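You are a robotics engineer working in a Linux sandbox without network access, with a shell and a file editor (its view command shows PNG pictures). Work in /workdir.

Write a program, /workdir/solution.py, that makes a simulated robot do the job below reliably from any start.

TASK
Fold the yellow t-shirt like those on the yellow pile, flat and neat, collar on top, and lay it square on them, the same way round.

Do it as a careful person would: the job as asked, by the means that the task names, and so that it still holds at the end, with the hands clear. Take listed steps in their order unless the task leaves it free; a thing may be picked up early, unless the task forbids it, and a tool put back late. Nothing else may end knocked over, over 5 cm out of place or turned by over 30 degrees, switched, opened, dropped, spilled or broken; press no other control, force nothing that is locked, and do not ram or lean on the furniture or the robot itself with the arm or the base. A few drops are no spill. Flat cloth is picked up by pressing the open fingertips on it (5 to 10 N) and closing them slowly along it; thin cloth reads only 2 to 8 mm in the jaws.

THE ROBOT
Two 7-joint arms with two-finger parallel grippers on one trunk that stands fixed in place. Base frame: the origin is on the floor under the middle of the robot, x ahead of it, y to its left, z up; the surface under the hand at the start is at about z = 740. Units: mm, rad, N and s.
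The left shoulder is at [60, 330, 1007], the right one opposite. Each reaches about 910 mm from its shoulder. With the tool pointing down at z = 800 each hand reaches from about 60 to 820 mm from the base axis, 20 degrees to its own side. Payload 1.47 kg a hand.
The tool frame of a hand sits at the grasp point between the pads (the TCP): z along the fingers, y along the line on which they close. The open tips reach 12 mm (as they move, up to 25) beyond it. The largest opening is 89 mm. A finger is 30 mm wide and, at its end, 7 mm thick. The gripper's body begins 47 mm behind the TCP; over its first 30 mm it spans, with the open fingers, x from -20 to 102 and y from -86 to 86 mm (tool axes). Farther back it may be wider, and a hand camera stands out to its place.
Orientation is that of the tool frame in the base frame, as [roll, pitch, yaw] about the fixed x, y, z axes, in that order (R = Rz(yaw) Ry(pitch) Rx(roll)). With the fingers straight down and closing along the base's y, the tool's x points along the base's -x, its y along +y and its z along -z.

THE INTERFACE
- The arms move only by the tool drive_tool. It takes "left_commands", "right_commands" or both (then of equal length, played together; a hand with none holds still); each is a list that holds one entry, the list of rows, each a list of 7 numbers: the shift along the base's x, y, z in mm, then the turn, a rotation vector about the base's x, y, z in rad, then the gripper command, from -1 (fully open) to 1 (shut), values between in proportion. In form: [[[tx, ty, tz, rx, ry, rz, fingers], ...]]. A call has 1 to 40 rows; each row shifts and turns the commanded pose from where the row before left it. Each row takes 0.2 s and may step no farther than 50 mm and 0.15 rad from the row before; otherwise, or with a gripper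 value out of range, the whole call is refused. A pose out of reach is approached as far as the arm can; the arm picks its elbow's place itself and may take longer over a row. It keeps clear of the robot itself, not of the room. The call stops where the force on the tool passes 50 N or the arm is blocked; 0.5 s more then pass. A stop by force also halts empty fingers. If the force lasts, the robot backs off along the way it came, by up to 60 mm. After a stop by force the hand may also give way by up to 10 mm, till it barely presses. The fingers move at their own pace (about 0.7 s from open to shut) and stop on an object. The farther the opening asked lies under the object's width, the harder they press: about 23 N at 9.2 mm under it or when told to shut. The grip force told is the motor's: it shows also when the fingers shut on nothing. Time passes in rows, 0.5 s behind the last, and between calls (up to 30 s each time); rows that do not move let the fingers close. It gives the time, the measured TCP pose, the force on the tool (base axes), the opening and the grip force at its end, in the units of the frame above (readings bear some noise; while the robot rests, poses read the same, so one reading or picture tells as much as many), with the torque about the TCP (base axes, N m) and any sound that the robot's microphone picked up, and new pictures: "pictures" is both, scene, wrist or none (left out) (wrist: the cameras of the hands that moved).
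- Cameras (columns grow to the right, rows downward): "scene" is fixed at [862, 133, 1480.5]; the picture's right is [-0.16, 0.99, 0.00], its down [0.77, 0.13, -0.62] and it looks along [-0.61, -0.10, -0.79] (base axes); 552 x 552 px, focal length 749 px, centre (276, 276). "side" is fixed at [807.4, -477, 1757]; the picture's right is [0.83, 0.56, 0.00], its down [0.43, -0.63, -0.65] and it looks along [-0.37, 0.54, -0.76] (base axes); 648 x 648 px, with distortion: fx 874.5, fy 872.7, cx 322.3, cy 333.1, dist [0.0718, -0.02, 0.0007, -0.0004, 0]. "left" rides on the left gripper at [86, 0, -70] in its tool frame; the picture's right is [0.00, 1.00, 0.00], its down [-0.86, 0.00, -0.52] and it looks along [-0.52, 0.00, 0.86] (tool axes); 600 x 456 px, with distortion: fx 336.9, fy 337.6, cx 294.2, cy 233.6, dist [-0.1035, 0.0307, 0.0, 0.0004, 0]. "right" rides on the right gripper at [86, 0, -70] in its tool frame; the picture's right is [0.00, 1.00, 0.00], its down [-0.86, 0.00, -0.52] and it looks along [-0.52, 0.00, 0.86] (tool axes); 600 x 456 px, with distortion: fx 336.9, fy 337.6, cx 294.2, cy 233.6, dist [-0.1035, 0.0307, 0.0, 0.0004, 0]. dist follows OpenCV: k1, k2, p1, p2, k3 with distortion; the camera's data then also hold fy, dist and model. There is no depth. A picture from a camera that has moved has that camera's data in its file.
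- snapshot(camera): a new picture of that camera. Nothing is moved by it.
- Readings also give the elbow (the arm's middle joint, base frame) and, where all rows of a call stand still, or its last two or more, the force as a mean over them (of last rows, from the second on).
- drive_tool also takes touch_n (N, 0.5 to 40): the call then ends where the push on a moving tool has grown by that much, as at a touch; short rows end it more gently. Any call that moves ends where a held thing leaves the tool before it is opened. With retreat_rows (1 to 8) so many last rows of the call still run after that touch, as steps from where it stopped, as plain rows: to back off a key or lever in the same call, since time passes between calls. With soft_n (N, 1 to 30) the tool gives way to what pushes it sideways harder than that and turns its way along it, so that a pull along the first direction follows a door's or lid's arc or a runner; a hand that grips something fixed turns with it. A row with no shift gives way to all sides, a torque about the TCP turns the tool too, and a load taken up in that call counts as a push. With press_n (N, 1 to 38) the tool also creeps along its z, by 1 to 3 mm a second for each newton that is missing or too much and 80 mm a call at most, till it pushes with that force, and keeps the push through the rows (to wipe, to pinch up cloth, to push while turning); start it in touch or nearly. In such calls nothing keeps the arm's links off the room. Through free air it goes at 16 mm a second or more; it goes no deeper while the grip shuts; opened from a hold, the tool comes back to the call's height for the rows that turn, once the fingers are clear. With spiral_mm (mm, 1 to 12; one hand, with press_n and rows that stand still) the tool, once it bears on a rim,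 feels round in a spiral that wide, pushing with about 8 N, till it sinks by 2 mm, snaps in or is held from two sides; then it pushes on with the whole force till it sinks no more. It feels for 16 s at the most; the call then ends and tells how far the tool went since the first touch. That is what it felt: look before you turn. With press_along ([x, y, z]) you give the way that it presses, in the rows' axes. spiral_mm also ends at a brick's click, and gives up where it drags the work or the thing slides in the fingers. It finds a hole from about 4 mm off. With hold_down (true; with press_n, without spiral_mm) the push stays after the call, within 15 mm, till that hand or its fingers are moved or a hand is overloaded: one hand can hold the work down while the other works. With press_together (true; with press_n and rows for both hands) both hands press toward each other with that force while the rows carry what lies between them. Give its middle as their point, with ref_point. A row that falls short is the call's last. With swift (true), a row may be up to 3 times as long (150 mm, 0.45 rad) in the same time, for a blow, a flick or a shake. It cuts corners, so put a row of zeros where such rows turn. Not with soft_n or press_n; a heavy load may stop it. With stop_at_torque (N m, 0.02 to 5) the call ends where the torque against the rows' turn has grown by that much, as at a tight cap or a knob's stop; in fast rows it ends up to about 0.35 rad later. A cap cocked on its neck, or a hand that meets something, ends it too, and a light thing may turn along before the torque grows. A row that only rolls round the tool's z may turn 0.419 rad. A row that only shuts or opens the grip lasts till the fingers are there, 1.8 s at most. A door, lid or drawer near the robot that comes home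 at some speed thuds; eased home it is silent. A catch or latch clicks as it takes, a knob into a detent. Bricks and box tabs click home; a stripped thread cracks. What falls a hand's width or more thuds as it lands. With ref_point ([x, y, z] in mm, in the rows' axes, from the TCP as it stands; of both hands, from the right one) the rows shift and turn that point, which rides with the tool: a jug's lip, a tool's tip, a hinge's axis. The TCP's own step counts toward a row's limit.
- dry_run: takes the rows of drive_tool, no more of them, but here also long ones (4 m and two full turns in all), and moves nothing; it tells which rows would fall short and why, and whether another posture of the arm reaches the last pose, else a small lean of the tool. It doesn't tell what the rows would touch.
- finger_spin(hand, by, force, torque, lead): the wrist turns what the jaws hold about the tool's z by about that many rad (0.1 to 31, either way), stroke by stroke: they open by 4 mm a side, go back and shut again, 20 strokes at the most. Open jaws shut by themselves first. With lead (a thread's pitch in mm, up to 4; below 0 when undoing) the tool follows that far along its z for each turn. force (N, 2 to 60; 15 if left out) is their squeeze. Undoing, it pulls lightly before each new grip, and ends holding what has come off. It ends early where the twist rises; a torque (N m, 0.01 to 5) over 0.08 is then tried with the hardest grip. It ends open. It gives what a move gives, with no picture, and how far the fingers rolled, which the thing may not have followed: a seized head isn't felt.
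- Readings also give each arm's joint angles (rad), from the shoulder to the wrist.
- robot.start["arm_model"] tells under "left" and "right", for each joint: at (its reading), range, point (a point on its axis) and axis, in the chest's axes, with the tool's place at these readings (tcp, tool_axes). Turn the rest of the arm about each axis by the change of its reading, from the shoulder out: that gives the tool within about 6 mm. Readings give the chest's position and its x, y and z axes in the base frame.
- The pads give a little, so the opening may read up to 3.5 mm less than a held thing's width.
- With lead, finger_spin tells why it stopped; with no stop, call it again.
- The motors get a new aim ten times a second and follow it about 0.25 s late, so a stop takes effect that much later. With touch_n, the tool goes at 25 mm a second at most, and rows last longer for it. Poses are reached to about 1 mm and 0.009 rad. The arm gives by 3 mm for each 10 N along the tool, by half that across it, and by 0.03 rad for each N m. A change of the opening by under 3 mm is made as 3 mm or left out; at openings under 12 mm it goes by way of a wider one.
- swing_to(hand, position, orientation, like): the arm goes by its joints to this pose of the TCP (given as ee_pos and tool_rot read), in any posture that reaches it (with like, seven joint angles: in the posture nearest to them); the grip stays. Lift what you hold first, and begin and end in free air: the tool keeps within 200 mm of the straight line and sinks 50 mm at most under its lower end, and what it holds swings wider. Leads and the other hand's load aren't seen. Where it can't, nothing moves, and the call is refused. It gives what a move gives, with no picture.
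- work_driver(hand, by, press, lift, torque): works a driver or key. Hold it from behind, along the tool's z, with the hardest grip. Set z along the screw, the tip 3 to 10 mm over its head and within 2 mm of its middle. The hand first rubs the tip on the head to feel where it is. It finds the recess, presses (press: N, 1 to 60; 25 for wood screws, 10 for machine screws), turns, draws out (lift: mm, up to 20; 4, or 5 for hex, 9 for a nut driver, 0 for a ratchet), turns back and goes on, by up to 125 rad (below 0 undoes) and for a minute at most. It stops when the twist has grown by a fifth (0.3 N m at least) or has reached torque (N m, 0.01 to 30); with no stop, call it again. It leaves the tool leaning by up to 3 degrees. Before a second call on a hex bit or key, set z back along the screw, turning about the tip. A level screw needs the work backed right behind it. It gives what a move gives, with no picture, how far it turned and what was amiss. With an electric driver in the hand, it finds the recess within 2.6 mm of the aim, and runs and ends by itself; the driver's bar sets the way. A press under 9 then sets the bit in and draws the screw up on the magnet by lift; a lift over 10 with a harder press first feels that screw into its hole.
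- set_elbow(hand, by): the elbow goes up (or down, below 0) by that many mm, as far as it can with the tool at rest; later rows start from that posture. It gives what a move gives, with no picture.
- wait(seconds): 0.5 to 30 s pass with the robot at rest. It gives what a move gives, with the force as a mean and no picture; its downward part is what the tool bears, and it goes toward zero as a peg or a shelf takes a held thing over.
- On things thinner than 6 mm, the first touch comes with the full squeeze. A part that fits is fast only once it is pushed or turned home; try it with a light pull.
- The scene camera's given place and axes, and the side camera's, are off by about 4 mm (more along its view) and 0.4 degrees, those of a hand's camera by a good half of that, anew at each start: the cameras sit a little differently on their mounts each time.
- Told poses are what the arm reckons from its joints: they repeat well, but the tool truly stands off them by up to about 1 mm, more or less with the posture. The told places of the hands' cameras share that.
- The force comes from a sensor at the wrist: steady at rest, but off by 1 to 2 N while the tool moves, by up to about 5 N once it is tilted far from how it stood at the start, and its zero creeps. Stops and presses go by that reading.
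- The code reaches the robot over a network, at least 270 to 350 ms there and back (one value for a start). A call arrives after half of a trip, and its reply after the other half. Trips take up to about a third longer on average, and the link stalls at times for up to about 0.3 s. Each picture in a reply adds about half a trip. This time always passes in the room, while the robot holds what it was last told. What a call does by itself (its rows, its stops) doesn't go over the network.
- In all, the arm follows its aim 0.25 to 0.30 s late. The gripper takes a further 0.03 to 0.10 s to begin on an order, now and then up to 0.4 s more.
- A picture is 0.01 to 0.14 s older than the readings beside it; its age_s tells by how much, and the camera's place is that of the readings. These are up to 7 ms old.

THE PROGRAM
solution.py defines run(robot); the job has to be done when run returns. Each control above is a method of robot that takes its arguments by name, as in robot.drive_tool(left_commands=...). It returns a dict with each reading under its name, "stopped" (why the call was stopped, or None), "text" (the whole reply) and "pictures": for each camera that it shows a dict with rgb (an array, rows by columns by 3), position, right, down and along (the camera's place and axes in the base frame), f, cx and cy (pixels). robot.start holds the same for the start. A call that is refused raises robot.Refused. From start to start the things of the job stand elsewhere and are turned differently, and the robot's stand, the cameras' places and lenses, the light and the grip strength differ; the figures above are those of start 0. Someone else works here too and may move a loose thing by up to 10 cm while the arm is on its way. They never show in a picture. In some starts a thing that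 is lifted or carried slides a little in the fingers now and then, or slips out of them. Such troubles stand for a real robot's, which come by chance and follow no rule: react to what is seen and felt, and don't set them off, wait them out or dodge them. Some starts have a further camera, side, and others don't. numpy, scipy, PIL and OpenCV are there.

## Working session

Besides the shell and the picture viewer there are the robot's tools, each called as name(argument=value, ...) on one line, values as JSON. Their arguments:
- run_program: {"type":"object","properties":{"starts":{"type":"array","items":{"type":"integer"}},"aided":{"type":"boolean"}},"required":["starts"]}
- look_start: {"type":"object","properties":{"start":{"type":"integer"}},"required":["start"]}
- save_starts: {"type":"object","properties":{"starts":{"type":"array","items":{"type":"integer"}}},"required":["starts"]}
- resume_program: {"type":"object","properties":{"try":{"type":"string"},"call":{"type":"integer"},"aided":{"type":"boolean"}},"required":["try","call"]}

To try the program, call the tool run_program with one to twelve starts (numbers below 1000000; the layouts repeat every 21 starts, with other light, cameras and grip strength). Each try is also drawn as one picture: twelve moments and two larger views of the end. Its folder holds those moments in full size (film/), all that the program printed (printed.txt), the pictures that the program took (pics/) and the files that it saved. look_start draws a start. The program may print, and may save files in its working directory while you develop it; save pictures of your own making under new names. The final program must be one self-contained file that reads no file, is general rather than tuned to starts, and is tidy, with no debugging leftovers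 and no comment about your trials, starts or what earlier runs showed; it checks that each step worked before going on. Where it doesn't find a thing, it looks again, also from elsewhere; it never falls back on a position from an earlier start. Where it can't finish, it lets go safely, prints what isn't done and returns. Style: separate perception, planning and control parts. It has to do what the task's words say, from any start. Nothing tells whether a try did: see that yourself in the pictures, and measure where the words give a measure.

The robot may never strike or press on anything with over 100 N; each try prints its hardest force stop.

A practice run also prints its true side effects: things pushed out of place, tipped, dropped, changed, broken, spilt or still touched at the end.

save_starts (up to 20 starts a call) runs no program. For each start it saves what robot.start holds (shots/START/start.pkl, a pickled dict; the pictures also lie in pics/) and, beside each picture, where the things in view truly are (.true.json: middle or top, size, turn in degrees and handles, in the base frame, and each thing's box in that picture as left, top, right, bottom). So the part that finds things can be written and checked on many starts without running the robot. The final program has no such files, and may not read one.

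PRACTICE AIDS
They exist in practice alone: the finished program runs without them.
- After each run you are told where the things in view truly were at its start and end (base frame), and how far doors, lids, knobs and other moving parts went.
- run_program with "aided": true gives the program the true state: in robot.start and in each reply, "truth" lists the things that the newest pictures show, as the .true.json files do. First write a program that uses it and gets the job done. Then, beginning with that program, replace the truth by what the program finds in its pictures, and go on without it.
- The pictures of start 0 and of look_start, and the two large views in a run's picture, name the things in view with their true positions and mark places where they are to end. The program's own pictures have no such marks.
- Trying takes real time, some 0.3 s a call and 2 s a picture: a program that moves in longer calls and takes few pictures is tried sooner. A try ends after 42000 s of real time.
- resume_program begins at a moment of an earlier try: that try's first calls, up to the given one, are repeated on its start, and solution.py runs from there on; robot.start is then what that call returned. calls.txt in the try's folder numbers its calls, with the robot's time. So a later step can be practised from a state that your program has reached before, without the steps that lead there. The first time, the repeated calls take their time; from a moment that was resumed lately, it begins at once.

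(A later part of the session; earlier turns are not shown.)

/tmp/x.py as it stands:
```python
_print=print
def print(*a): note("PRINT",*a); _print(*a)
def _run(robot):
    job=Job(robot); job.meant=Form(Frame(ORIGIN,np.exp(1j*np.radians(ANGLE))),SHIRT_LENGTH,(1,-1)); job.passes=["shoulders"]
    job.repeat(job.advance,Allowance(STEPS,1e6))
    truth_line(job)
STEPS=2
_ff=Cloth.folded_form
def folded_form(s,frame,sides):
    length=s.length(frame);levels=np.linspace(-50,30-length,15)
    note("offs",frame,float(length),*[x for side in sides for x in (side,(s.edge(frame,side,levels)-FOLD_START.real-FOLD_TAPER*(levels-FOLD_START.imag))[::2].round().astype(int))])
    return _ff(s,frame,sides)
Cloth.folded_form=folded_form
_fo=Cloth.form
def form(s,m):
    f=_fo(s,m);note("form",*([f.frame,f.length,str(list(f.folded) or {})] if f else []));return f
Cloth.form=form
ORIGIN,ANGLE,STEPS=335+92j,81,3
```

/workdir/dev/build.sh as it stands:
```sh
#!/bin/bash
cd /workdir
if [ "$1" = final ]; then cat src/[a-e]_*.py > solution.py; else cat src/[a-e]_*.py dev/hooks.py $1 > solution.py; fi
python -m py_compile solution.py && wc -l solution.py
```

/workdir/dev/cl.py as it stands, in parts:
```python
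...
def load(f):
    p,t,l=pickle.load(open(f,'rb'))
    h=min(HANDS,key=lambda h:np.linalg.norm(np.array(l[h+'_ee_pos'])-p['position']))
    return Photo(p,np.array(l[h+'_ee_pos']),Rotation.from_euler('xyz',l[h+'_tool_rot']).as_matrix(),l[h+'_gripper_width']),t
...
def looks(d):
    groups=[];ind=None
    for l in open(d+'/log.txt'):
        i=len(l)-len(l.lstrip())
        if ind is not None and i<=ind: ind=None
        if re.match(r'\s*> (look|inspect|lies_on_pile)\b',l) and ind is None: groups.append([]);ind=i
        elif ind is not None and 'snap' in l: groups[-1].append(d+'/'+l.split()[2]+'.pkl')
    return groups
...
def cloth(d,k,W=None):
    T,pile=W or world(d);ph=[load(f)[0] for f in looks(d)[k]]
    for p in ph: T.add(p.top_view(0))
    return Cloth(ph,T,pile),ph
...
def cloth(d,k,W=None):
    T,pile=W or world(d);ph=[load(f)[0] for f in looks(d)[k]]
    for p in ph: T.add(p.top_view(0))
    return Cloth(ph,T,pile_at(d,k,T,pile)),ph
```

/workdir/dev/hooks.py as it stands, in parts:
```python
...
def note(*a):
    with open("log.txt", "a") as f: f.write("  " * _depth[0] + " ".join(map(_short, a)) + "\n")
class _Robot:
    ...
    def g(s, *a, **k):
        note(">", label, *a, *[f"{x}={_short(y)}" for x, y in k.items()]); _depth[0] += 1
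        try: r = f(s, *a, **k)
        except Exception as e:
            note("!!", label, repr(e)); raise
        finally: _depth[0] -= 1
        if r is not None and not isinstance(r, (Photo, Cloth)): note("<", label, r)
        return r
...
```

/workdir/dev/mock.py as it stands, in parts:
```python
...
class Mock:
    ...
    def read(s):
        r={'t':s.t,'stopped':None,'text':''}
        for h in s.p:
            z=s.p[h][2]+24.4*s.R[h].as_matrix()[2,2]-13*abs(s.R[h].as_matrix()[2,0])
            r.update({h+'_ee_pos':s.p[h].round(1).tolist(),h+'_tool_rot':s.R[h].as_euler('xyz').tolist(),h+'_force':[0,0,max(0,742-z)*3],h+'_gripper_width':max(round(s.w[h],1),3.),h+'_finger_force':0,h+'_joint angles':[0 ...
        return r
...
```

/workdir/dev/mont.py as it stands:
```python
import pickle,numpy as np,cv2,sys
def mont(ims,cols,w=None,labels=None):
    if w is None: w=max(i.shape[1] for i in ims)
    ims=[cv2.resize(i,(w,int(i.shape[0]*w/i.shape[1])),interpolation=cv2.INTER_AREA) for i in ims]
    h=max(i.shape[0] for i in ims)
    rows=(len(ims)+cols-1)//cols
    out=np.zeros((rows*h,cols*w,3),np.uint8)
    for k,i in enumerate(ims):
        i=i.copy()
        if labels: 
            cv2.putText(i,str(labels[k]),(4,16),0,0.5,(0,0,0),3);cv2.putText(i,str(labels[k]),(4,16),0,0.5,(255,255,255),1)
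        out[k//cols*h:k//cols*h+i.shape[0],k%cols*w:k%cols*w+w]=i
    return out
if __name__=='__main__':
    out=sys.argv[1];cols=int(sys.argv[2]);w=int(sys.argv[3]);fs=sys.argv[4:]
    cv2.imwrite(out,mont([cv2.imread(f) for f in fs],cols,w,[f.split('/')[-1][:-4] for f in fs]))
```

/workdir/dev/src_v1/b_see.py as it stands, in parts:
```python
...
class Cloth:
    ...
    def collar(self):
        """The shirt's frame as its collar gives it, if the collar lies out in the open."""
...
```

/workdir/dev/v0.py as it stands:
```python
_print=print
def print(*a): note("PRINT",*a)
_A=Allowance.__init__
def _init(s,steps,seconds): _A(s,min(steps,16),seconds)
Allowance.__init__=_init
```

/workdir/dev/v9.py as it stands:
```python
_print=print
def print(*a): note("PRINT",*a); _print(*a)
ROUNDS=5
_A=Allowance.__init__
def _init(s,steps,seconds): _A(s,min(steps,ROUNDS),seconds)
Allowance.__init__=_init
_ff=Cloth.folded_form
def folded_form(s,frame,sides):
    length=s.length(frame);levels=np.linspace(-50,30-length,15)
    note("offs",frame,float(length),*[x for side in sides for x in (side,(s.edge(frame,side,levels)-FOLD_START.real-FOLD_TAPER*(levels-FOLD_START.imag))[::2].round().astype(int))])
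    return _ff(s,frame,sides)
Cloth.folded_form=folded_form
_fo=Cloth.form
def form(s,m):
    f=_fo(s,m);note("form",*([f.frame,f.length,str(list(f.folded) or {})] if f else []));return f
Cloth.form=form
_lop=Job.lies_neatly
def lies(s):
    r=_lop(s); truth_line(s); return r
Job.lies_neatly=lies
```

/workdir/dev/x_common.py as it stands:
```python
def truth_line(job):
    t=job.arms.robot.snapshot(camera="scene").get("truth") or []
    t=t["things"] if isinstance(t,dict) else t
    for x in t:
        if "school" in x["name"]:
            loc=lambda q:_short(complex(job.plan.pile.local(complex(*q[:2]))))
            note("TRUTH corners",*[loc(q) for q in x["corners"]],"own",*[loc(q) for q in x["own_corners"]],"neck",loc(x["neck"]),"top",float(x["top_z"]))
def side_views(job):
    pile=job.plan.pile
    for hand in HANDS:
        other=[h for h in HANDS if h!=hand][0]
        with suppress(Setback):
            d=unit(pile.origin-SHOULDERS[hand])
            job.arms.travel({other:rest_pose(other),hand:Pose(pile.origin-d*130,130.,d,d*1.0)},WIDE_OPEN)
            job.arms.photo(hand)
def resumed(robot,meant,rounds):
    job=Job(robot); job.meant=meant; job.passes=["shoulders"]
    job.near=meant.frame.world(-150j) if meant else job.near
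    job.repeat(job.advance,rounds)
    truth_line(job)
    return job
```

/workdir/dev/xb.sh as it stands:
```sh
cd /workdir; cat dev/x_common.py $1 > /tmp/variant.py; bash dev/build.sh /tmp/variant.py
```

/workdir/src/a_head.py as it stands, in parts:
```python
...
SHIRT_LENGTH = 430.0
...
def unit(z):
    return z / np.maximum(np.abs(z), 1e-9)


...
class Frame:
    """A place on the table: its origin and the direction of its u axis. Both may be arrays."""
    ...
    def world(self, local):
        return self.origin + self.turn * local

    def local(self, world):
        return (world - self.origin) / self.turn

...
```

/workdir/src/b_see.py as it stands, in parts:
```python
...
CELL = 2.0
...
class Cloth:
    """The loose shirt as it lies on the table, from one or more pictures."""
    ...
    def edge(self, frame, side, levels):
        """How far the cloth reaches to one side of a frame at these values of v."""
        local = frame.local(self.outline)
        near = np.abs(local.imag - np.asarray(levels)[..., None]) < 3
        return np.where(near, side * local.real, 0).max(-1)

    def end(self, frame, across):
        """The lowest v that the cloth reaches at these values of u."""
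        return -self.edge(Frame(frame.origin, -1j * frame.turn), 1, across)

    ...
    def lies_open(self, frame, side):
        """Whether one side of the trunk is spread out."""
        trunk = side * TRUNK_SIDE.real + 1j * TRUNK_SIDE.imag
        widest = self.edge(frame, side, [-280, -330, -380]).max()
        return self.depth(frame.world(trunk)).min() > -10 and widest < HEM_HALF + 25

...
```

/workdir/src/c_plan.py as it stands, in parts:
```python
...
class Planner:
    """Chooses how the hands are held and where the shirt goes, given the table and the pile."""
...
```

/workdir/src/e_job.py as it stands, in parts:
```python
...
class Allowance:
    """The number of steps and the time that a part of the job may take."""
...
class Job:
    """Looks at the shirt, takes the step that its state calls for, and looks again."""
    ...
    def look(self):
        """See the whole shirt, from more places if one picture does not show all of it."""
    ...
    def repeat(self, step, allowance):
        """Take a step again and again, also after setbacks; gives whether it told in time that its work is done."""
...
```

```bash
cd /workdir; cat > dev/x5.py <<'E'
_print=print
def print(*a): note("PRINT",*a); _print(*a)
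_flat=Cloth.flat_form
def flat_form(self,collar):
    hem=self.hem()
    if hem is None: note("flat nohem");return None
    frame = Frame(collar.origin, -1j * unit(collar.origin - np.mean(hem)))
    length = self.length(frame)
    askew = np.angle(np.array([collar.turn, hem[0] - hem[1]]) / frame.turn)
    width = sum(self.edge(frame, side, np.arange(-240, 15 - SHIRT_LENGTH, -20)) for side in (1, -1)).min()
    waviness = np.ptp(self.end(frame, np.arange(-130, 131, 10)))
    creases = frame.local(self.creases)
    creased = np.sum((np.abs(creases.real) < 125) & (creases.imag < -45) & (creases.imag > 30 - length)) * CELL ** 2
    f2=Frame(frame.world(1j * (SHIRT_LENGTH - length)), frame.turn)
    note("flat",frame,askew,float(length),float(width),float(waviness),float(creased),[float(self.edge(frame, side, -100)) for side in (1, -1)],[self.lies_open(f2,s) for s in(1,-1)],self.face_up)
    return _flat(self,collar)
Cloth.flat_form=flat_form
_sp=Planner.spreading
def spreading(s,hold):
    r=_sp(s,hold);note("way",r[0],r[1]);return r
Planner.spreading=spreading
def _run(robot):
    job=Job(robot); job.passes=PASSES
    job.repeat(job.advance,Allowance(STEPS,1e6))
    job.look();job.cloth.form(job.meant)
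E
(cat dev/x5.py; sed -n '/^_ff=/,/^Cloth.form=form/p' dev/v9.py; echo "PASSES,STEPS=['shoulders','hem'],3") > /tmp/x.py; bash dev/xb.sh /tmp/x.py
```

```text
1900 solution.py
```

resume_program(try="024_start20", call=120, aided=true)

```text
start 20: the program ran to its end; ended at 478 s after 84 calls; force stops 0; side effects: school pile was pushed out of place; picture: runs/027_start20/film.png
truly, at the start (base frame, mm): yellow school t-shirt middle [570.0, 311.0, 766.0], its own corners (two of the hem, then the upper outer ends) [[586.0, 302.0, 741.0], [561.0, 364.0, 741.0], [545.0, 403.0, 745.0], [624.0, 228.0, 741.0]], the middle of its top edge [587.0, 425.0, 741.0], 24% lying open; folded yellow t-shirt middle [590.0, -62.0, 771.0], turned -109.0 degrees; folded yellow t-shirt middle [585.0, -68.0, 750.0], turned -111.0 degrees
truly, at the end (base frame, mm): yellow school t-shirt middle [570.0, 144.0, 746.0], its own corners (two of the hem, then the upper outer ends) [[808.0, 261.0, 742.0], [771.0, -18.0, 764.0], [470.0, -17.0, 741.0], [513.0, 333.0, 741.0]], the middle of its top edge [386.0, 160.0, 742.0], 86% lying open; folded yellow t-shirt middle [561.0, -225.0, 771.0], turned -93.0 degrees
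Spreading the shirt by its shoulders.
Spreading the shirt by its hem.
Spreading the shirt by its shoulders.
```

```bash
cd /workdir; bash dev/build.sh final; d=$(ls -d runs/027*); grep -E "offs|flat|form|way|take|PRINT|TRUTH|!!|< fold" $d/log.txt | cut -c1-200; python - <<'E'
exec(open('dev/cl.py').read())
d=glob.glob('runs/027*')[0]
fs=[g[0] for g in looks(d)]
cv2.imwrite('view/a.png',mont([load(f)[0].picture['rgb'][...,::-1].copy() for f in fs],2,600,fs))
E
```

```text
1785 solution.py
flat F[(555,-44) -176] [0.05 0.01] 434.68 318.93 5.86 2908.00 [190.39 205.75] [True True] True
form F[(555,-39) -176] 430.00 {}
> start_over flat=True
    way 6.27 F[(370,165) 82]
    PRINT Spreading the shirt by its shoulders.
    > take {l:P[(685,17) h0 yaw5 lean0.20@5] r:P[(421,-4) h0 yaw5 lean0.20@5]}
form
> start_over flat=False
    way 5.94 F[(370,165) 82]
    PRINT Spreading the shirt by its hem.
    > take {l:P[(793,255) h0 yaw49 lean0.50@49] r:P[(743,-6) h0 yaw64 lean0.50@64]}
flat F[(389,132) 86] [-0.02 -0.02] 419.19 312.91 7.07 10452.00 [194.72 180.46] [False True] False
form
> start_over flat=False
    way 5.97 F[(370,165) 82]
    PRINT Spreading the shirt by its shoulders.
    > take {l:P[(455,255) h0 yaw85 lean0.00@0] r:P[(433,8) h0 yaw85 lean0.20@85]}
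flat F[(375,159) 84] [-0.02 -0.03] 421.71 302.13 8.31 9284.00 [203.62 170.05] [True True] False
form
```

View /workdir/view/a.png

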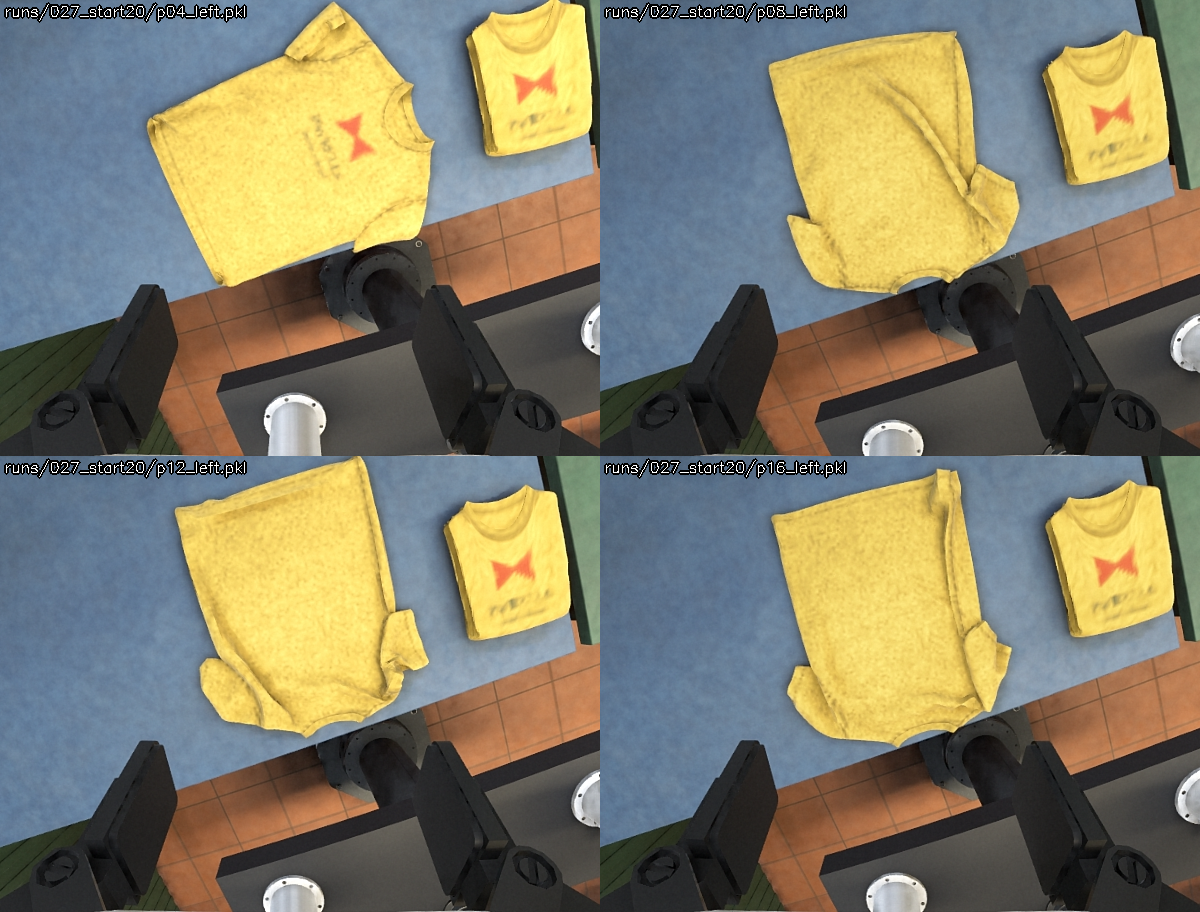

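```bash
cd /workdir; bash dev/build.sh dev/v0.py; (python dev/mock.py 17 2 11 & python dev/mock.py 3 8 5; wait); grep -h "Done\|Not done\|Error" /tmp/mock/{17,2,11,3,8,5}/log.txt; bash dev/build.sh final; awk 'length>125' solution.py; rm -rf dev/src_v8; cp -r src dev/src_v8; diff <(cat dev/src_v7/*.py) solution.py
```

```text
1848 solution.py
3 cpu 17 t 459 8 setbacks
8 cpu 13 t 469 8 setbacks
5 cpu 15 t 497 8 setbacks
17 cpu 14 t 553 8 setbacks
2 cpu 15 t 470 8 setbacks
11 cpu 18 t 713 8 setbacks
PRINT Not done: the shirt does not lie folded on the pile.
PRINT Not done: the shirt does not lie folded on the pile.
PRINT Not done: the shirt does not lie folded on the pile.
PRINT Not done: the pile does not stand where it stood.
PRINT Not done: the shirt does not lie folded on the pile.
PRINT Not done: the shirt does not lie folded on the pile.
PRINT Not done: the shirt does not lie folded on the pile.
1785 solution.py
604c604
< OVERSHOOT = 17.0     # how far beyond the pile's collar end the hanging shirt comes down, as it creeps after the hands
---
> OVERSHOOT = 15.0     # how far beyond the pile's collar end the hanging shirt comes down, as it creeps after the hands
1351a1352
> SPINE_INSETS = 34, 24  # from the sides, the first that the hands have room for; nearer, they may miss the flaps
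1634c1635
<             corners = [cloth.corner_grip(frame, side, inset + 4 + 1j * (inset + farther)) for side in (1, -1)]
---
>             corners = [cloth.corner_grip(frame, side, inset + 15 + 1j * (inset + farther)) for side in (1, -1)]
1665,1667c1666,1671
<         grips = np.array([self.cloth.corner_grip(frame, side, 22 + 1j * (self.inset() + 2)) for side in (1, -1)])
<         cost, pinch, flight, descent = self.plan.delivery(frame, grips, form.length)
<         if not np.isfinite(cost):
---
>         for inset in SPINE_INSETS:
>             grips = np.array([self.cloth.corner_grip(frame, side, inset + 1j * (self.inset() + 2)) for side in (1, -1)])
>             cost, pinch, flight, descent = self.plan.delivery(frame, grips, form.length)
>             if np.isfinite(cost):
>                 break
>         else:
1670a1675,1676
>         if min(self.arms.opening(hand) for hand in HANDS) < 4.5:
>             raise Setback("a pinch did not take all layers")
1703c1709
<                 return abs(off.real) < 20 and -5 < off.imag < 30 and abs(askew) < 0.15 and over < 150
---
>                 return abs(off.real) < 20 and -5 < off.imag < 30 and abs(askew) < 0.19 and over < 150
```

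```bash
cd /workdir; grep -h "PRINT Setback" /tmp/mock/{17,2,11,3,8,5}/log.txt | sort | uniq -c; grep -h "!! deliver" /tmp/mock/{17,2,11,3,8,5}/log.txt | sort | uniq -c; sed -i 's/max(round(s.w\[h\],1),3.)/max(round(s.w[h],1),7.)/' dev/mock.py; bash dev/build.sh dev/v0.py; (python dev/mock.py 17 2 11 & python dev/mock.py 3 8 5; wait); grep -H "Done\|Not done\|Error" /tmp/mock/{17,2,11,3,8,5}/log.txt; grep PRINT /tmp/mock/11/log.txt; bash dev/build.sh final
```

```text
     24 PRINT Setback: Setback
     24     !! deliver Setback('a pinch did not take all layers')
1848 solution.py
17 cpu 9 t 312 0 setbacks
2 cpu 8 t 229 0 setbacks
11 cpu 8 t 280 0 setbacks
3 cpu 12 t 233 0 setbacks
8 cpu 7 t 230 0 setbacks
5 cpu 8 t 276 0 setbacks
/tmp/mock/17/log.txt:PRINT Done: the shirt lies folded on the pile.
/tmp/mock/2/log.txt:PRINT Done: the shirt lies folded on the pile.
/tmp/mock/11/log.txt:PRINT Done: the shirt lies folded on the pile.
/tmp/mock/3/log.txt:PRINT Done: the shirt lies folded on the pile.
/tmp/mock/8/log.txt:PRINT Done: the shirt lies folded on the pile.
/tmp/mock/5/log.txt:PRINT Done: the shirt lies folded on the pile.
  PRINT Sliding the pile.
      PRINT Spreading the shirt by two corners.
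    PRINT Spreading the shirt by its hem.
    PRINT Spreading the shirt by its shoulders.
    PRINT Folding a side in.
    PRINT Folding a side in.
    PRINT Folding the shirt in half.
    PRINT Laying the shirt on the pile.
    PRINT Its print lies -0 mm across and 0 mm up from the pile's, turned by 2 degrees; 0 square mm of cloth hang over.
  PRINT Sliding the pile.
PRINT Done: the shirt lies folded on the pile.
1785 solution.py
```

run_program(starts=[59,23,28,45,75,60])

```text
start 59: the program ran to its end; ended at 627 s after 280 calls; force stops 0; side effects: none; picture: runs/028_start59/film.png
truly, at the start (base frame, mm): yellow school t-shirt middle [389.0, -152.0, 766.0], its own corners (two of the hem, then the upper outer ends) [[406.0, -160.0, 741.0], [374.0, -101.0, 741.0], [354.0, -64.0, 745.0], [452.0, -228.0, 741.0]], the middle of its top edge [393.0, -38.0, 741.0], 24% lying open; folded yellow t-shirt middle [585.0, -488.0, 771.0], turned -118.0 degrees; folded yellow t-shirt middle [578.0, -490.0, 750.0], turned -121.0 degrees
truly, at the end (base frame, mm): yellow school t-shirt middle [564.0, -494.0, 796.0], its own corners (two of the hem, then the upper outer ends) [[658.0, -486.0, 796.0], [618.0, -550.0, 788.0], [604.0, -516.0, 805.0], [628.0, -470.0, 802.0]], the middle of its top edge [659.0, -553.0, 783.0], 28% lying open; folded yellow t-shirt middle [579.0, -495.0, 771.0], turned -120.0 degrees; folded yellow t-shirt middle [580.0, -493.0, 750.0], turned -121.0 degrees
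Sliding the pile.
Spreading the shirt by two corners.
Spreading the shirt by two corners.
Spreading the shirt by its shoulders.
Spreading the shirt by its hem.
Spreading the shirt by its shoulders.
Spreading the shirt by its hem.
Folding a side in.
Folding a side in.
Folding the shirt in half.
Laying the shirt on the pile.
Its print lies 19 mm across and 8 mm up from the pile's, turned by 4 degrees; 8 square mm of cloth hang over.
Sliding the pile.
Done: the shirt lies folded on the pile.

start 23: the program ran to its end; ended at 337 s after 134 calls; force stops 0; side effects: none; picture: runs/028_start23/film.png
truly, at the start (base frame, mm): yellow school t-shirt middle [519.0, 5.0, 766.0], its own corners (two of the hem, then the upper outer ends) [[536.0, -3.0, 741.0], [504.0, 56.0, 741.0], [483.0, 93.0, 745.0], [582.0, -71.0, 741.0]], the middle of its top edge [522.0, 120.0, 741.0], 24% lying open; folded yellow t-shirt middle [520.0, -234.0, 771.0], turned -65.0 degrees; folded yellow t-shirt middle [522.0, -244.0, 750.0], turned -68.0 degrees
truly, at the end (base frame, mm): yellow school t-shirt middle [499.0, -240.0, 799.0], its own corners (two of the hem, then the upper outer ends) [[548.0, -179.0, 786.0], [559.0, -218.0, 785.0], [536.0, -226.0, 796.0], [555.0, -255.0, 804.0]], the middle of its top edge [610.0, -182.0, 783.0], 27% lying open; folded yellow t-shirt middle [520.0, -234.0, 771.0], turned -65.0 degrees; folded yellow t-shirt middle [522.0, -244.0, 750.0], turned -68.0 degrees
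Spreading the shirt by two corners.
Spreading the shirt by its hem.
Spreading the shirt by its shoulders.
Folding a side in.
Folding a side in.
Folding the shirt in half.
Laying the shirt on the pile.
Its print lies -8 mm across and 11 mm up from the pile's, turned by 8 degrees; 120 square mm of cloth hang over.
Done: the shirt lies folded on the pile.

start 28: the program ran to its end; ended at 334 s after 134 calls; force stops 0; side effects: none; picture: runs/028_start28/film.png
truly, at the start (base frame, mm): yellow school t-shirt middle [425.0, 92.0, 766.0], its own corners (two of the hem, then the upper outer ends) [[441.0, 81.0, 741.0], [422.0, 145.0, 741.0], [409.0, 185.0, 745.0], [471.0, 4.0, 741.0]], the middle of its top edge [453.0, 203.0, 741.0], 24% lying open; folded yellow t-shirt middle [571.0, -250.0, 771.0], turned -73.0 degrees; folded yellow t-shirt middle [573.0, -254.0, 750.0], turned -75.0 degrees
truly, at the end (base frame, mm): yellow school t-shirt middle [554.0, -254.0, 796.0], its own corners (two of the hem, then the upper outer ends) [[613.0, -206.0, 798.0], [633.0, -258.0, 788.0], [603.0, -253.0, 796.0], [565.0, -191.0, 801.0]], the middle of its top edge [675.0, -220.0, 783.0], 28% lying open; folded yellow t-shirt middle [571.0, -250.0, 771.0], turned -73.0 degrees; folded yellow t-shirt middle [573.0, -254.0, 750.0], turned -75.0 degrees
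Spreading the shirt by two corners.
Spreading the shirt by its hem.
Spreading the shirt by its shoulders.
Folding a side in.
Folding a side in.
Folding the shirt in half.
Laying the shirt on the pile.
Its print lies -0 mm across and 15 mm up from the pile's, turned by 3 degrees; 0 square mm of cloth hang over.
Done: the shirt lies folded on the pile.

start 45: the program ran to its end; ended at 1466 s after 535 calls; force stops 0; side effects: none; picture: runs/028_start45/film.png
truly, at the start (base frame, mm): yellow school t-shirt middle [612.0, 36.0, 766.0], its own corners (two of the hem, then the upper outer ends) [[626.0, 23.0, 741.0], [617.0, 89.0, 741.0], [611.0, 131.0, 745.0], [644.0, -57.0, 741.0]], the middle of its top edge [657.0, 142.0, 741.0], 24% lying open; folded yellow t-shirt middle [668.0, -254.0, 771.0], turned -64.0 degrees; folded yellow t-shirt middle [670.0, -265.0, 750.0], turned -67.0 degrees
truly, at the end (base frame, mm): yellow school t-shirt middle [663.0, -249.0, 798.0], its own corners (two of the hem, then the upper outer ends) [[661.0, -151.0, 807.0], [761.0, -259.0, 792.0], [749.0, -285.0, 806.0], [658.0, -164.0, 813.0]], the middle of its top edge [759.0, -189.0, 783.0], 28% lying open; folded yellow t-shirt middle [668.0, -254.0, 771.0], turned -64.0 degrees; folded yellow t-shirt middle [670.0, -265.0, 750.0], turned -67.0 degrees
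Spreading the shirt by two corners.
Spreading the shirt by two corners.
Spreading the shirt by its shoulders.
Spreading the shirt by its hem.
Spreading the shirt by its shoulders.
Spreading the shirt by its hem.
Folding a side in.
Folding a side in.
Folding the shirt in half.
Laying the shirt on the pile.
Its print lies -22 mm across and 7 mm up from the pile's, turned by 9 degrees; 0 square mm of cloth hang over.
Taking the shirt to a free spot.
Spreading the shirt by two corners.
Spreading the shirt by two corners.
Setback: the cloth slipped out of the fingers
Spreading the shirt by two corners.
Taking the shirt to a free spot.
Spreading the shirt by two corners.
Spreading the shirt by two corners.
Spreading the shirt by two corners.
Spreading the shirt by its hem.
Spreading the shirt by its shoulders.
Spreading the shirt by its hem.
Spreading the shirt by its shoulders.
Spreading the shirt by its hem.
Folding a side in.
Folding a side in.
Folding the shirt in half.
Laying the shirt on the pile.
Its print lies -11 mm across and 16 mm up from the pile's, turned by 5 degrees; 56 square mm of cloth hang over.
Done: the shirt lies folded on the pile.

start 75: the program ran to its end; ended at 408 s after 163 calls; force stops 0; side effects: none; picture: runs/028_start75/film.png
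truly, at the start (base frame, mm): yellow school t-shirt middle [516.0, 330.0, 766.0], its own corners (two of the hem, then the upper outer ends) [[534.0, 325.0, 741.0], [495.0, 379.0, 741.0], [469.0, 412.0, 745.0], [589.0, 263.0, 741.0]], the middle of its top edge [504.0, 444.0, 741.0], 24% lying open; folded yellow t-shirt middle [594.0, 60.0, 771.0], turned -78.0 degrees; folded yellow t-shirt middle [596.0, 58.0, 750.0], turned -81.0 degrees
truly, at the end (base frame, mm): yellow school t-shirt middle [587.0, 68.0, 796.0], its own corners (two of the hem, then the upper outer ends) [[661.0, 132.0, 787.0], [652.0, 36.0, 794.0], [622.0, 106.0, 798.0], [657.0, 81.0, 788.0]], the middle of its top edge [707.0, 75.0, 777.0], 29% lying open; folded yellow t-shirt middle [587.0, 64.0, 771.0], turned -76.0 degrees; folded yellow t-shirt middle [591.0, 67.0, 750.0], turned -76.0 degrees
Sliding the pile.
Spreading the shirt by two corners.
Spreading the shirt by its hem.
Spreading the shirt by its shoulders.
Folding a side in.
Folding a side in.
Folding the shirt in half.
Laying the shirt on the pile.
Its print lies 12 mm across and 24 mm up from the pile's, turned by -7 degrees; 0 square mm of cloth hang over.
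Sliding the pile.
Done: the shirt lies folded on the pile.

start 60: the program ran to its end; ended at 2356 s after 1006 calls; force stops 0; side effects: none; picture: runs/028_start60/film.png
truly, at the start (base frame, mm): yellow school t-shirt middle [619.0, -165.0, 766.0], its own corners (two of the hem, then the upper outer ends) [[635.0, -175.0, 741.0], [614.0, -112.0, 741.0], [600.0, -72.0, 745.0], [668.0, -251.0, 741.0]], the middle of its top edge [642.0, -53.0, 741.0], 24% lying open
truly, at the end (base frame, mm): yellow school t-shirt middle [640.0, -579.0, 796.0], its own corners (two of the hem, then the upper outer ends) [[749.0, -569.0, 787.0], [708.0, -653.0, 797.0], [647.0, -646.0, 795.0], [695.0, -565.0, 796.0]], the middle of its top edge [740.0, -626.0, 783.0], 27% lying open; folded yellow t-shirt middle [649.0, -588.0, 771.0], turned -122.0 degrees; folded yellow t-shirt middle [649.0, -583.0, 750.0], turned -122.0 degrees
Spreading the shirt by two corners.
Sliding the pile.
Spreading the shirt by its hem.
Spreading the shirt by its shoulders.
Folding a side in.
Folding a side in.
Folding the shirt in half.
Sliding the pile.
Laying the shirt on the pile.
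Its print lies -13 mm across and 10 mm up from the pile's, turned by 11 degrees; 0 square mm of cloth hang over.
Taking the shirt to a free spot.
Spreading the shirt by two corners.
Spreading the shirt by two corners.
Spreading the shirt by two corners.
Spreading the shirt by its shoulders.
Spreading the shirt by its hem.
Spreading the shirt by its shoulders.
Folding a side in.
Folding a side in.
Folding the shirt in half.
Laying the shirt on the pile.
Its print lies -17 mm across and -5 mm up from the pile's, turned by 13 degrees; 112 square mm of cloth hang over.
Taking the shirt to a free spot.
Spreading the shirt by two corners.
Spreading the shirt by two corners.
Setback: a pinch took no cloth
Spreading the shirt by two corners.
Spreading the shirt by two corners.
Spreading the shirt by its hem.
Spreading the shirt by its shoulders.
Spreading the shirt by its hem.
Spreading the shirt by its shoulders.
Folding a side in.
Folding a side in.
Folding the shirt in half.
Taking the shirt to a free spot.
Spreading the shirt by two corners.
Spreading the shirt by two corners.
Spreading the shirt by its shoulders.
Spreading the shirt by its hem.
Spreading the shirt by its shoulders.
Folding a side in.
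Folding a side in.
Folding the shirt in half.
Laying the shirt on the pile.
Its print lies -5 mm across and 8 mm up from the pile's, turned by 5 degrees; 140 square mm of cloth hang over.
Sliding the pile.
Done: the shirt lies folded on the pile.
```

```bash
cd /workdir; cat > dev/ends.py <<'E'
import cv2,sys,glob
sys.path.insert(0,'dev')
from mont import mont
ds=sorted(glob.glob(f'runs/{sys.argv[1]}_start*'))
cv2.imwrite('view/a.png',mont([cv2.imread(d+'/film.png')[600:,690:1230] for d in ds],3,540,[d[5:] for d in ds]))
E
python dev/ends.py 028
```

```text
(no output)
```

View /workdir/view/a.png

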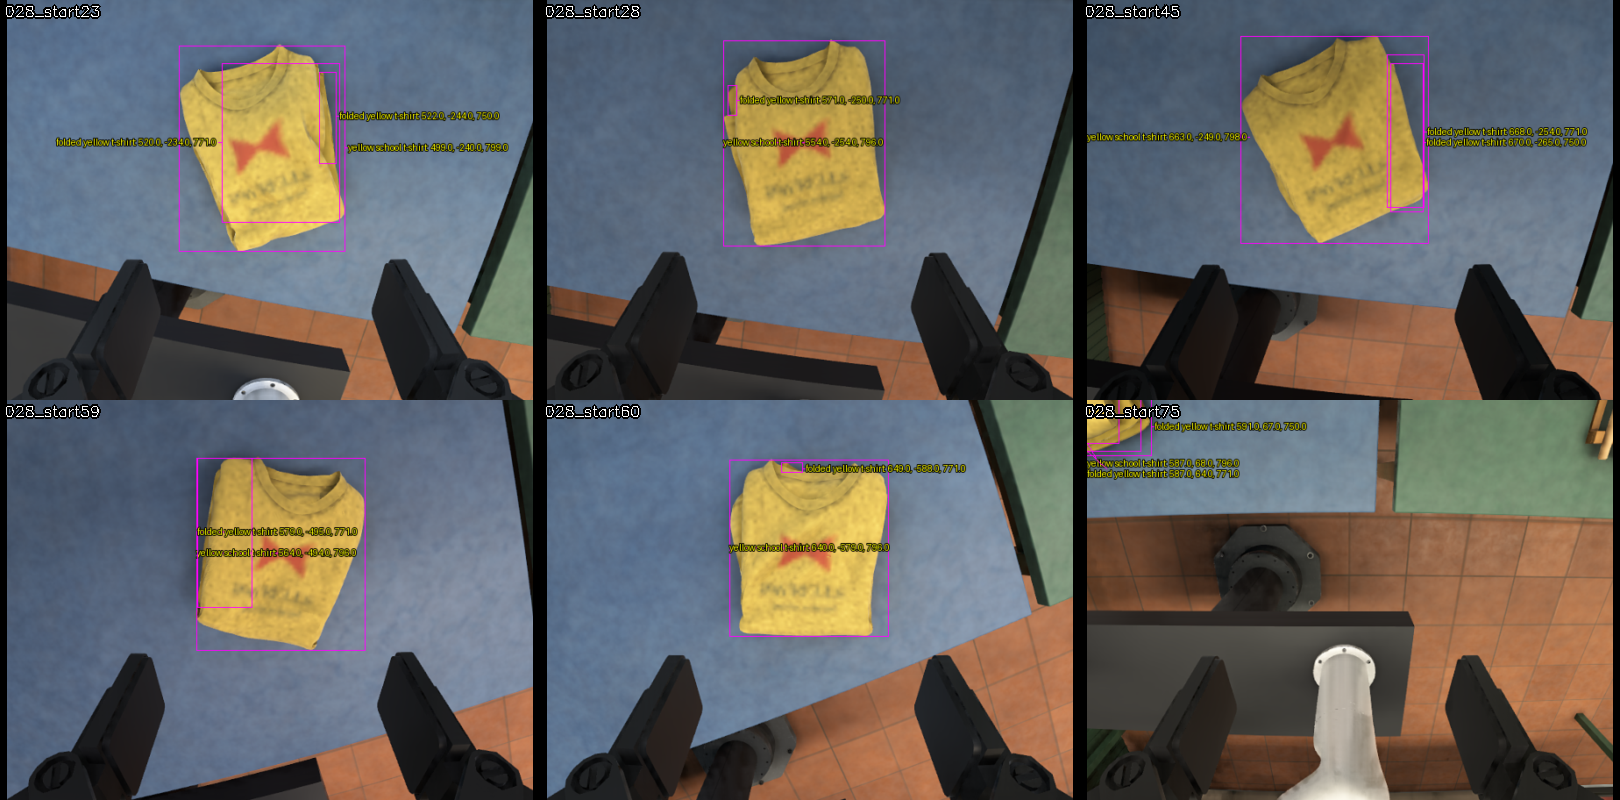

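```bash
cd /workdir && wc -l solution.py && cat src/[a-e]_*.py | diff - solution.py | head && ls runs | tail -12 && ls runs/028_start75/pics | tail -12 && tail -20 runs/028_start75/printed.txt
```

```text
1785 solution.py
024_start30
024_start37
024_start38
025_start38
026_start38
027_start20
028_start23
028_start28
028_start45
028_start59
028_start60
028_start75
171_right.json
171_right.png
177_left.json
177_left.png
178_right.json
178_right.png
185_right.json
185_right.png
188_right.json
188_right.png
199_left.json
199_left.png
Sliding the pile.
Spreading the shirt by two corners.
Spreading the shirt by its hem.
Spreading the shirt by its shoulders.
Folding a side in.
Folding a side in.
Folding the shirt in half.
Laying the shirt on the pile.
Its print lies 12 mm across and 24 mm up from the pile's, turned by -7 degrees; 0 square mm of cloth hang over.
Sliding the pile.
Done: the shirt lies folded on the pile.
```

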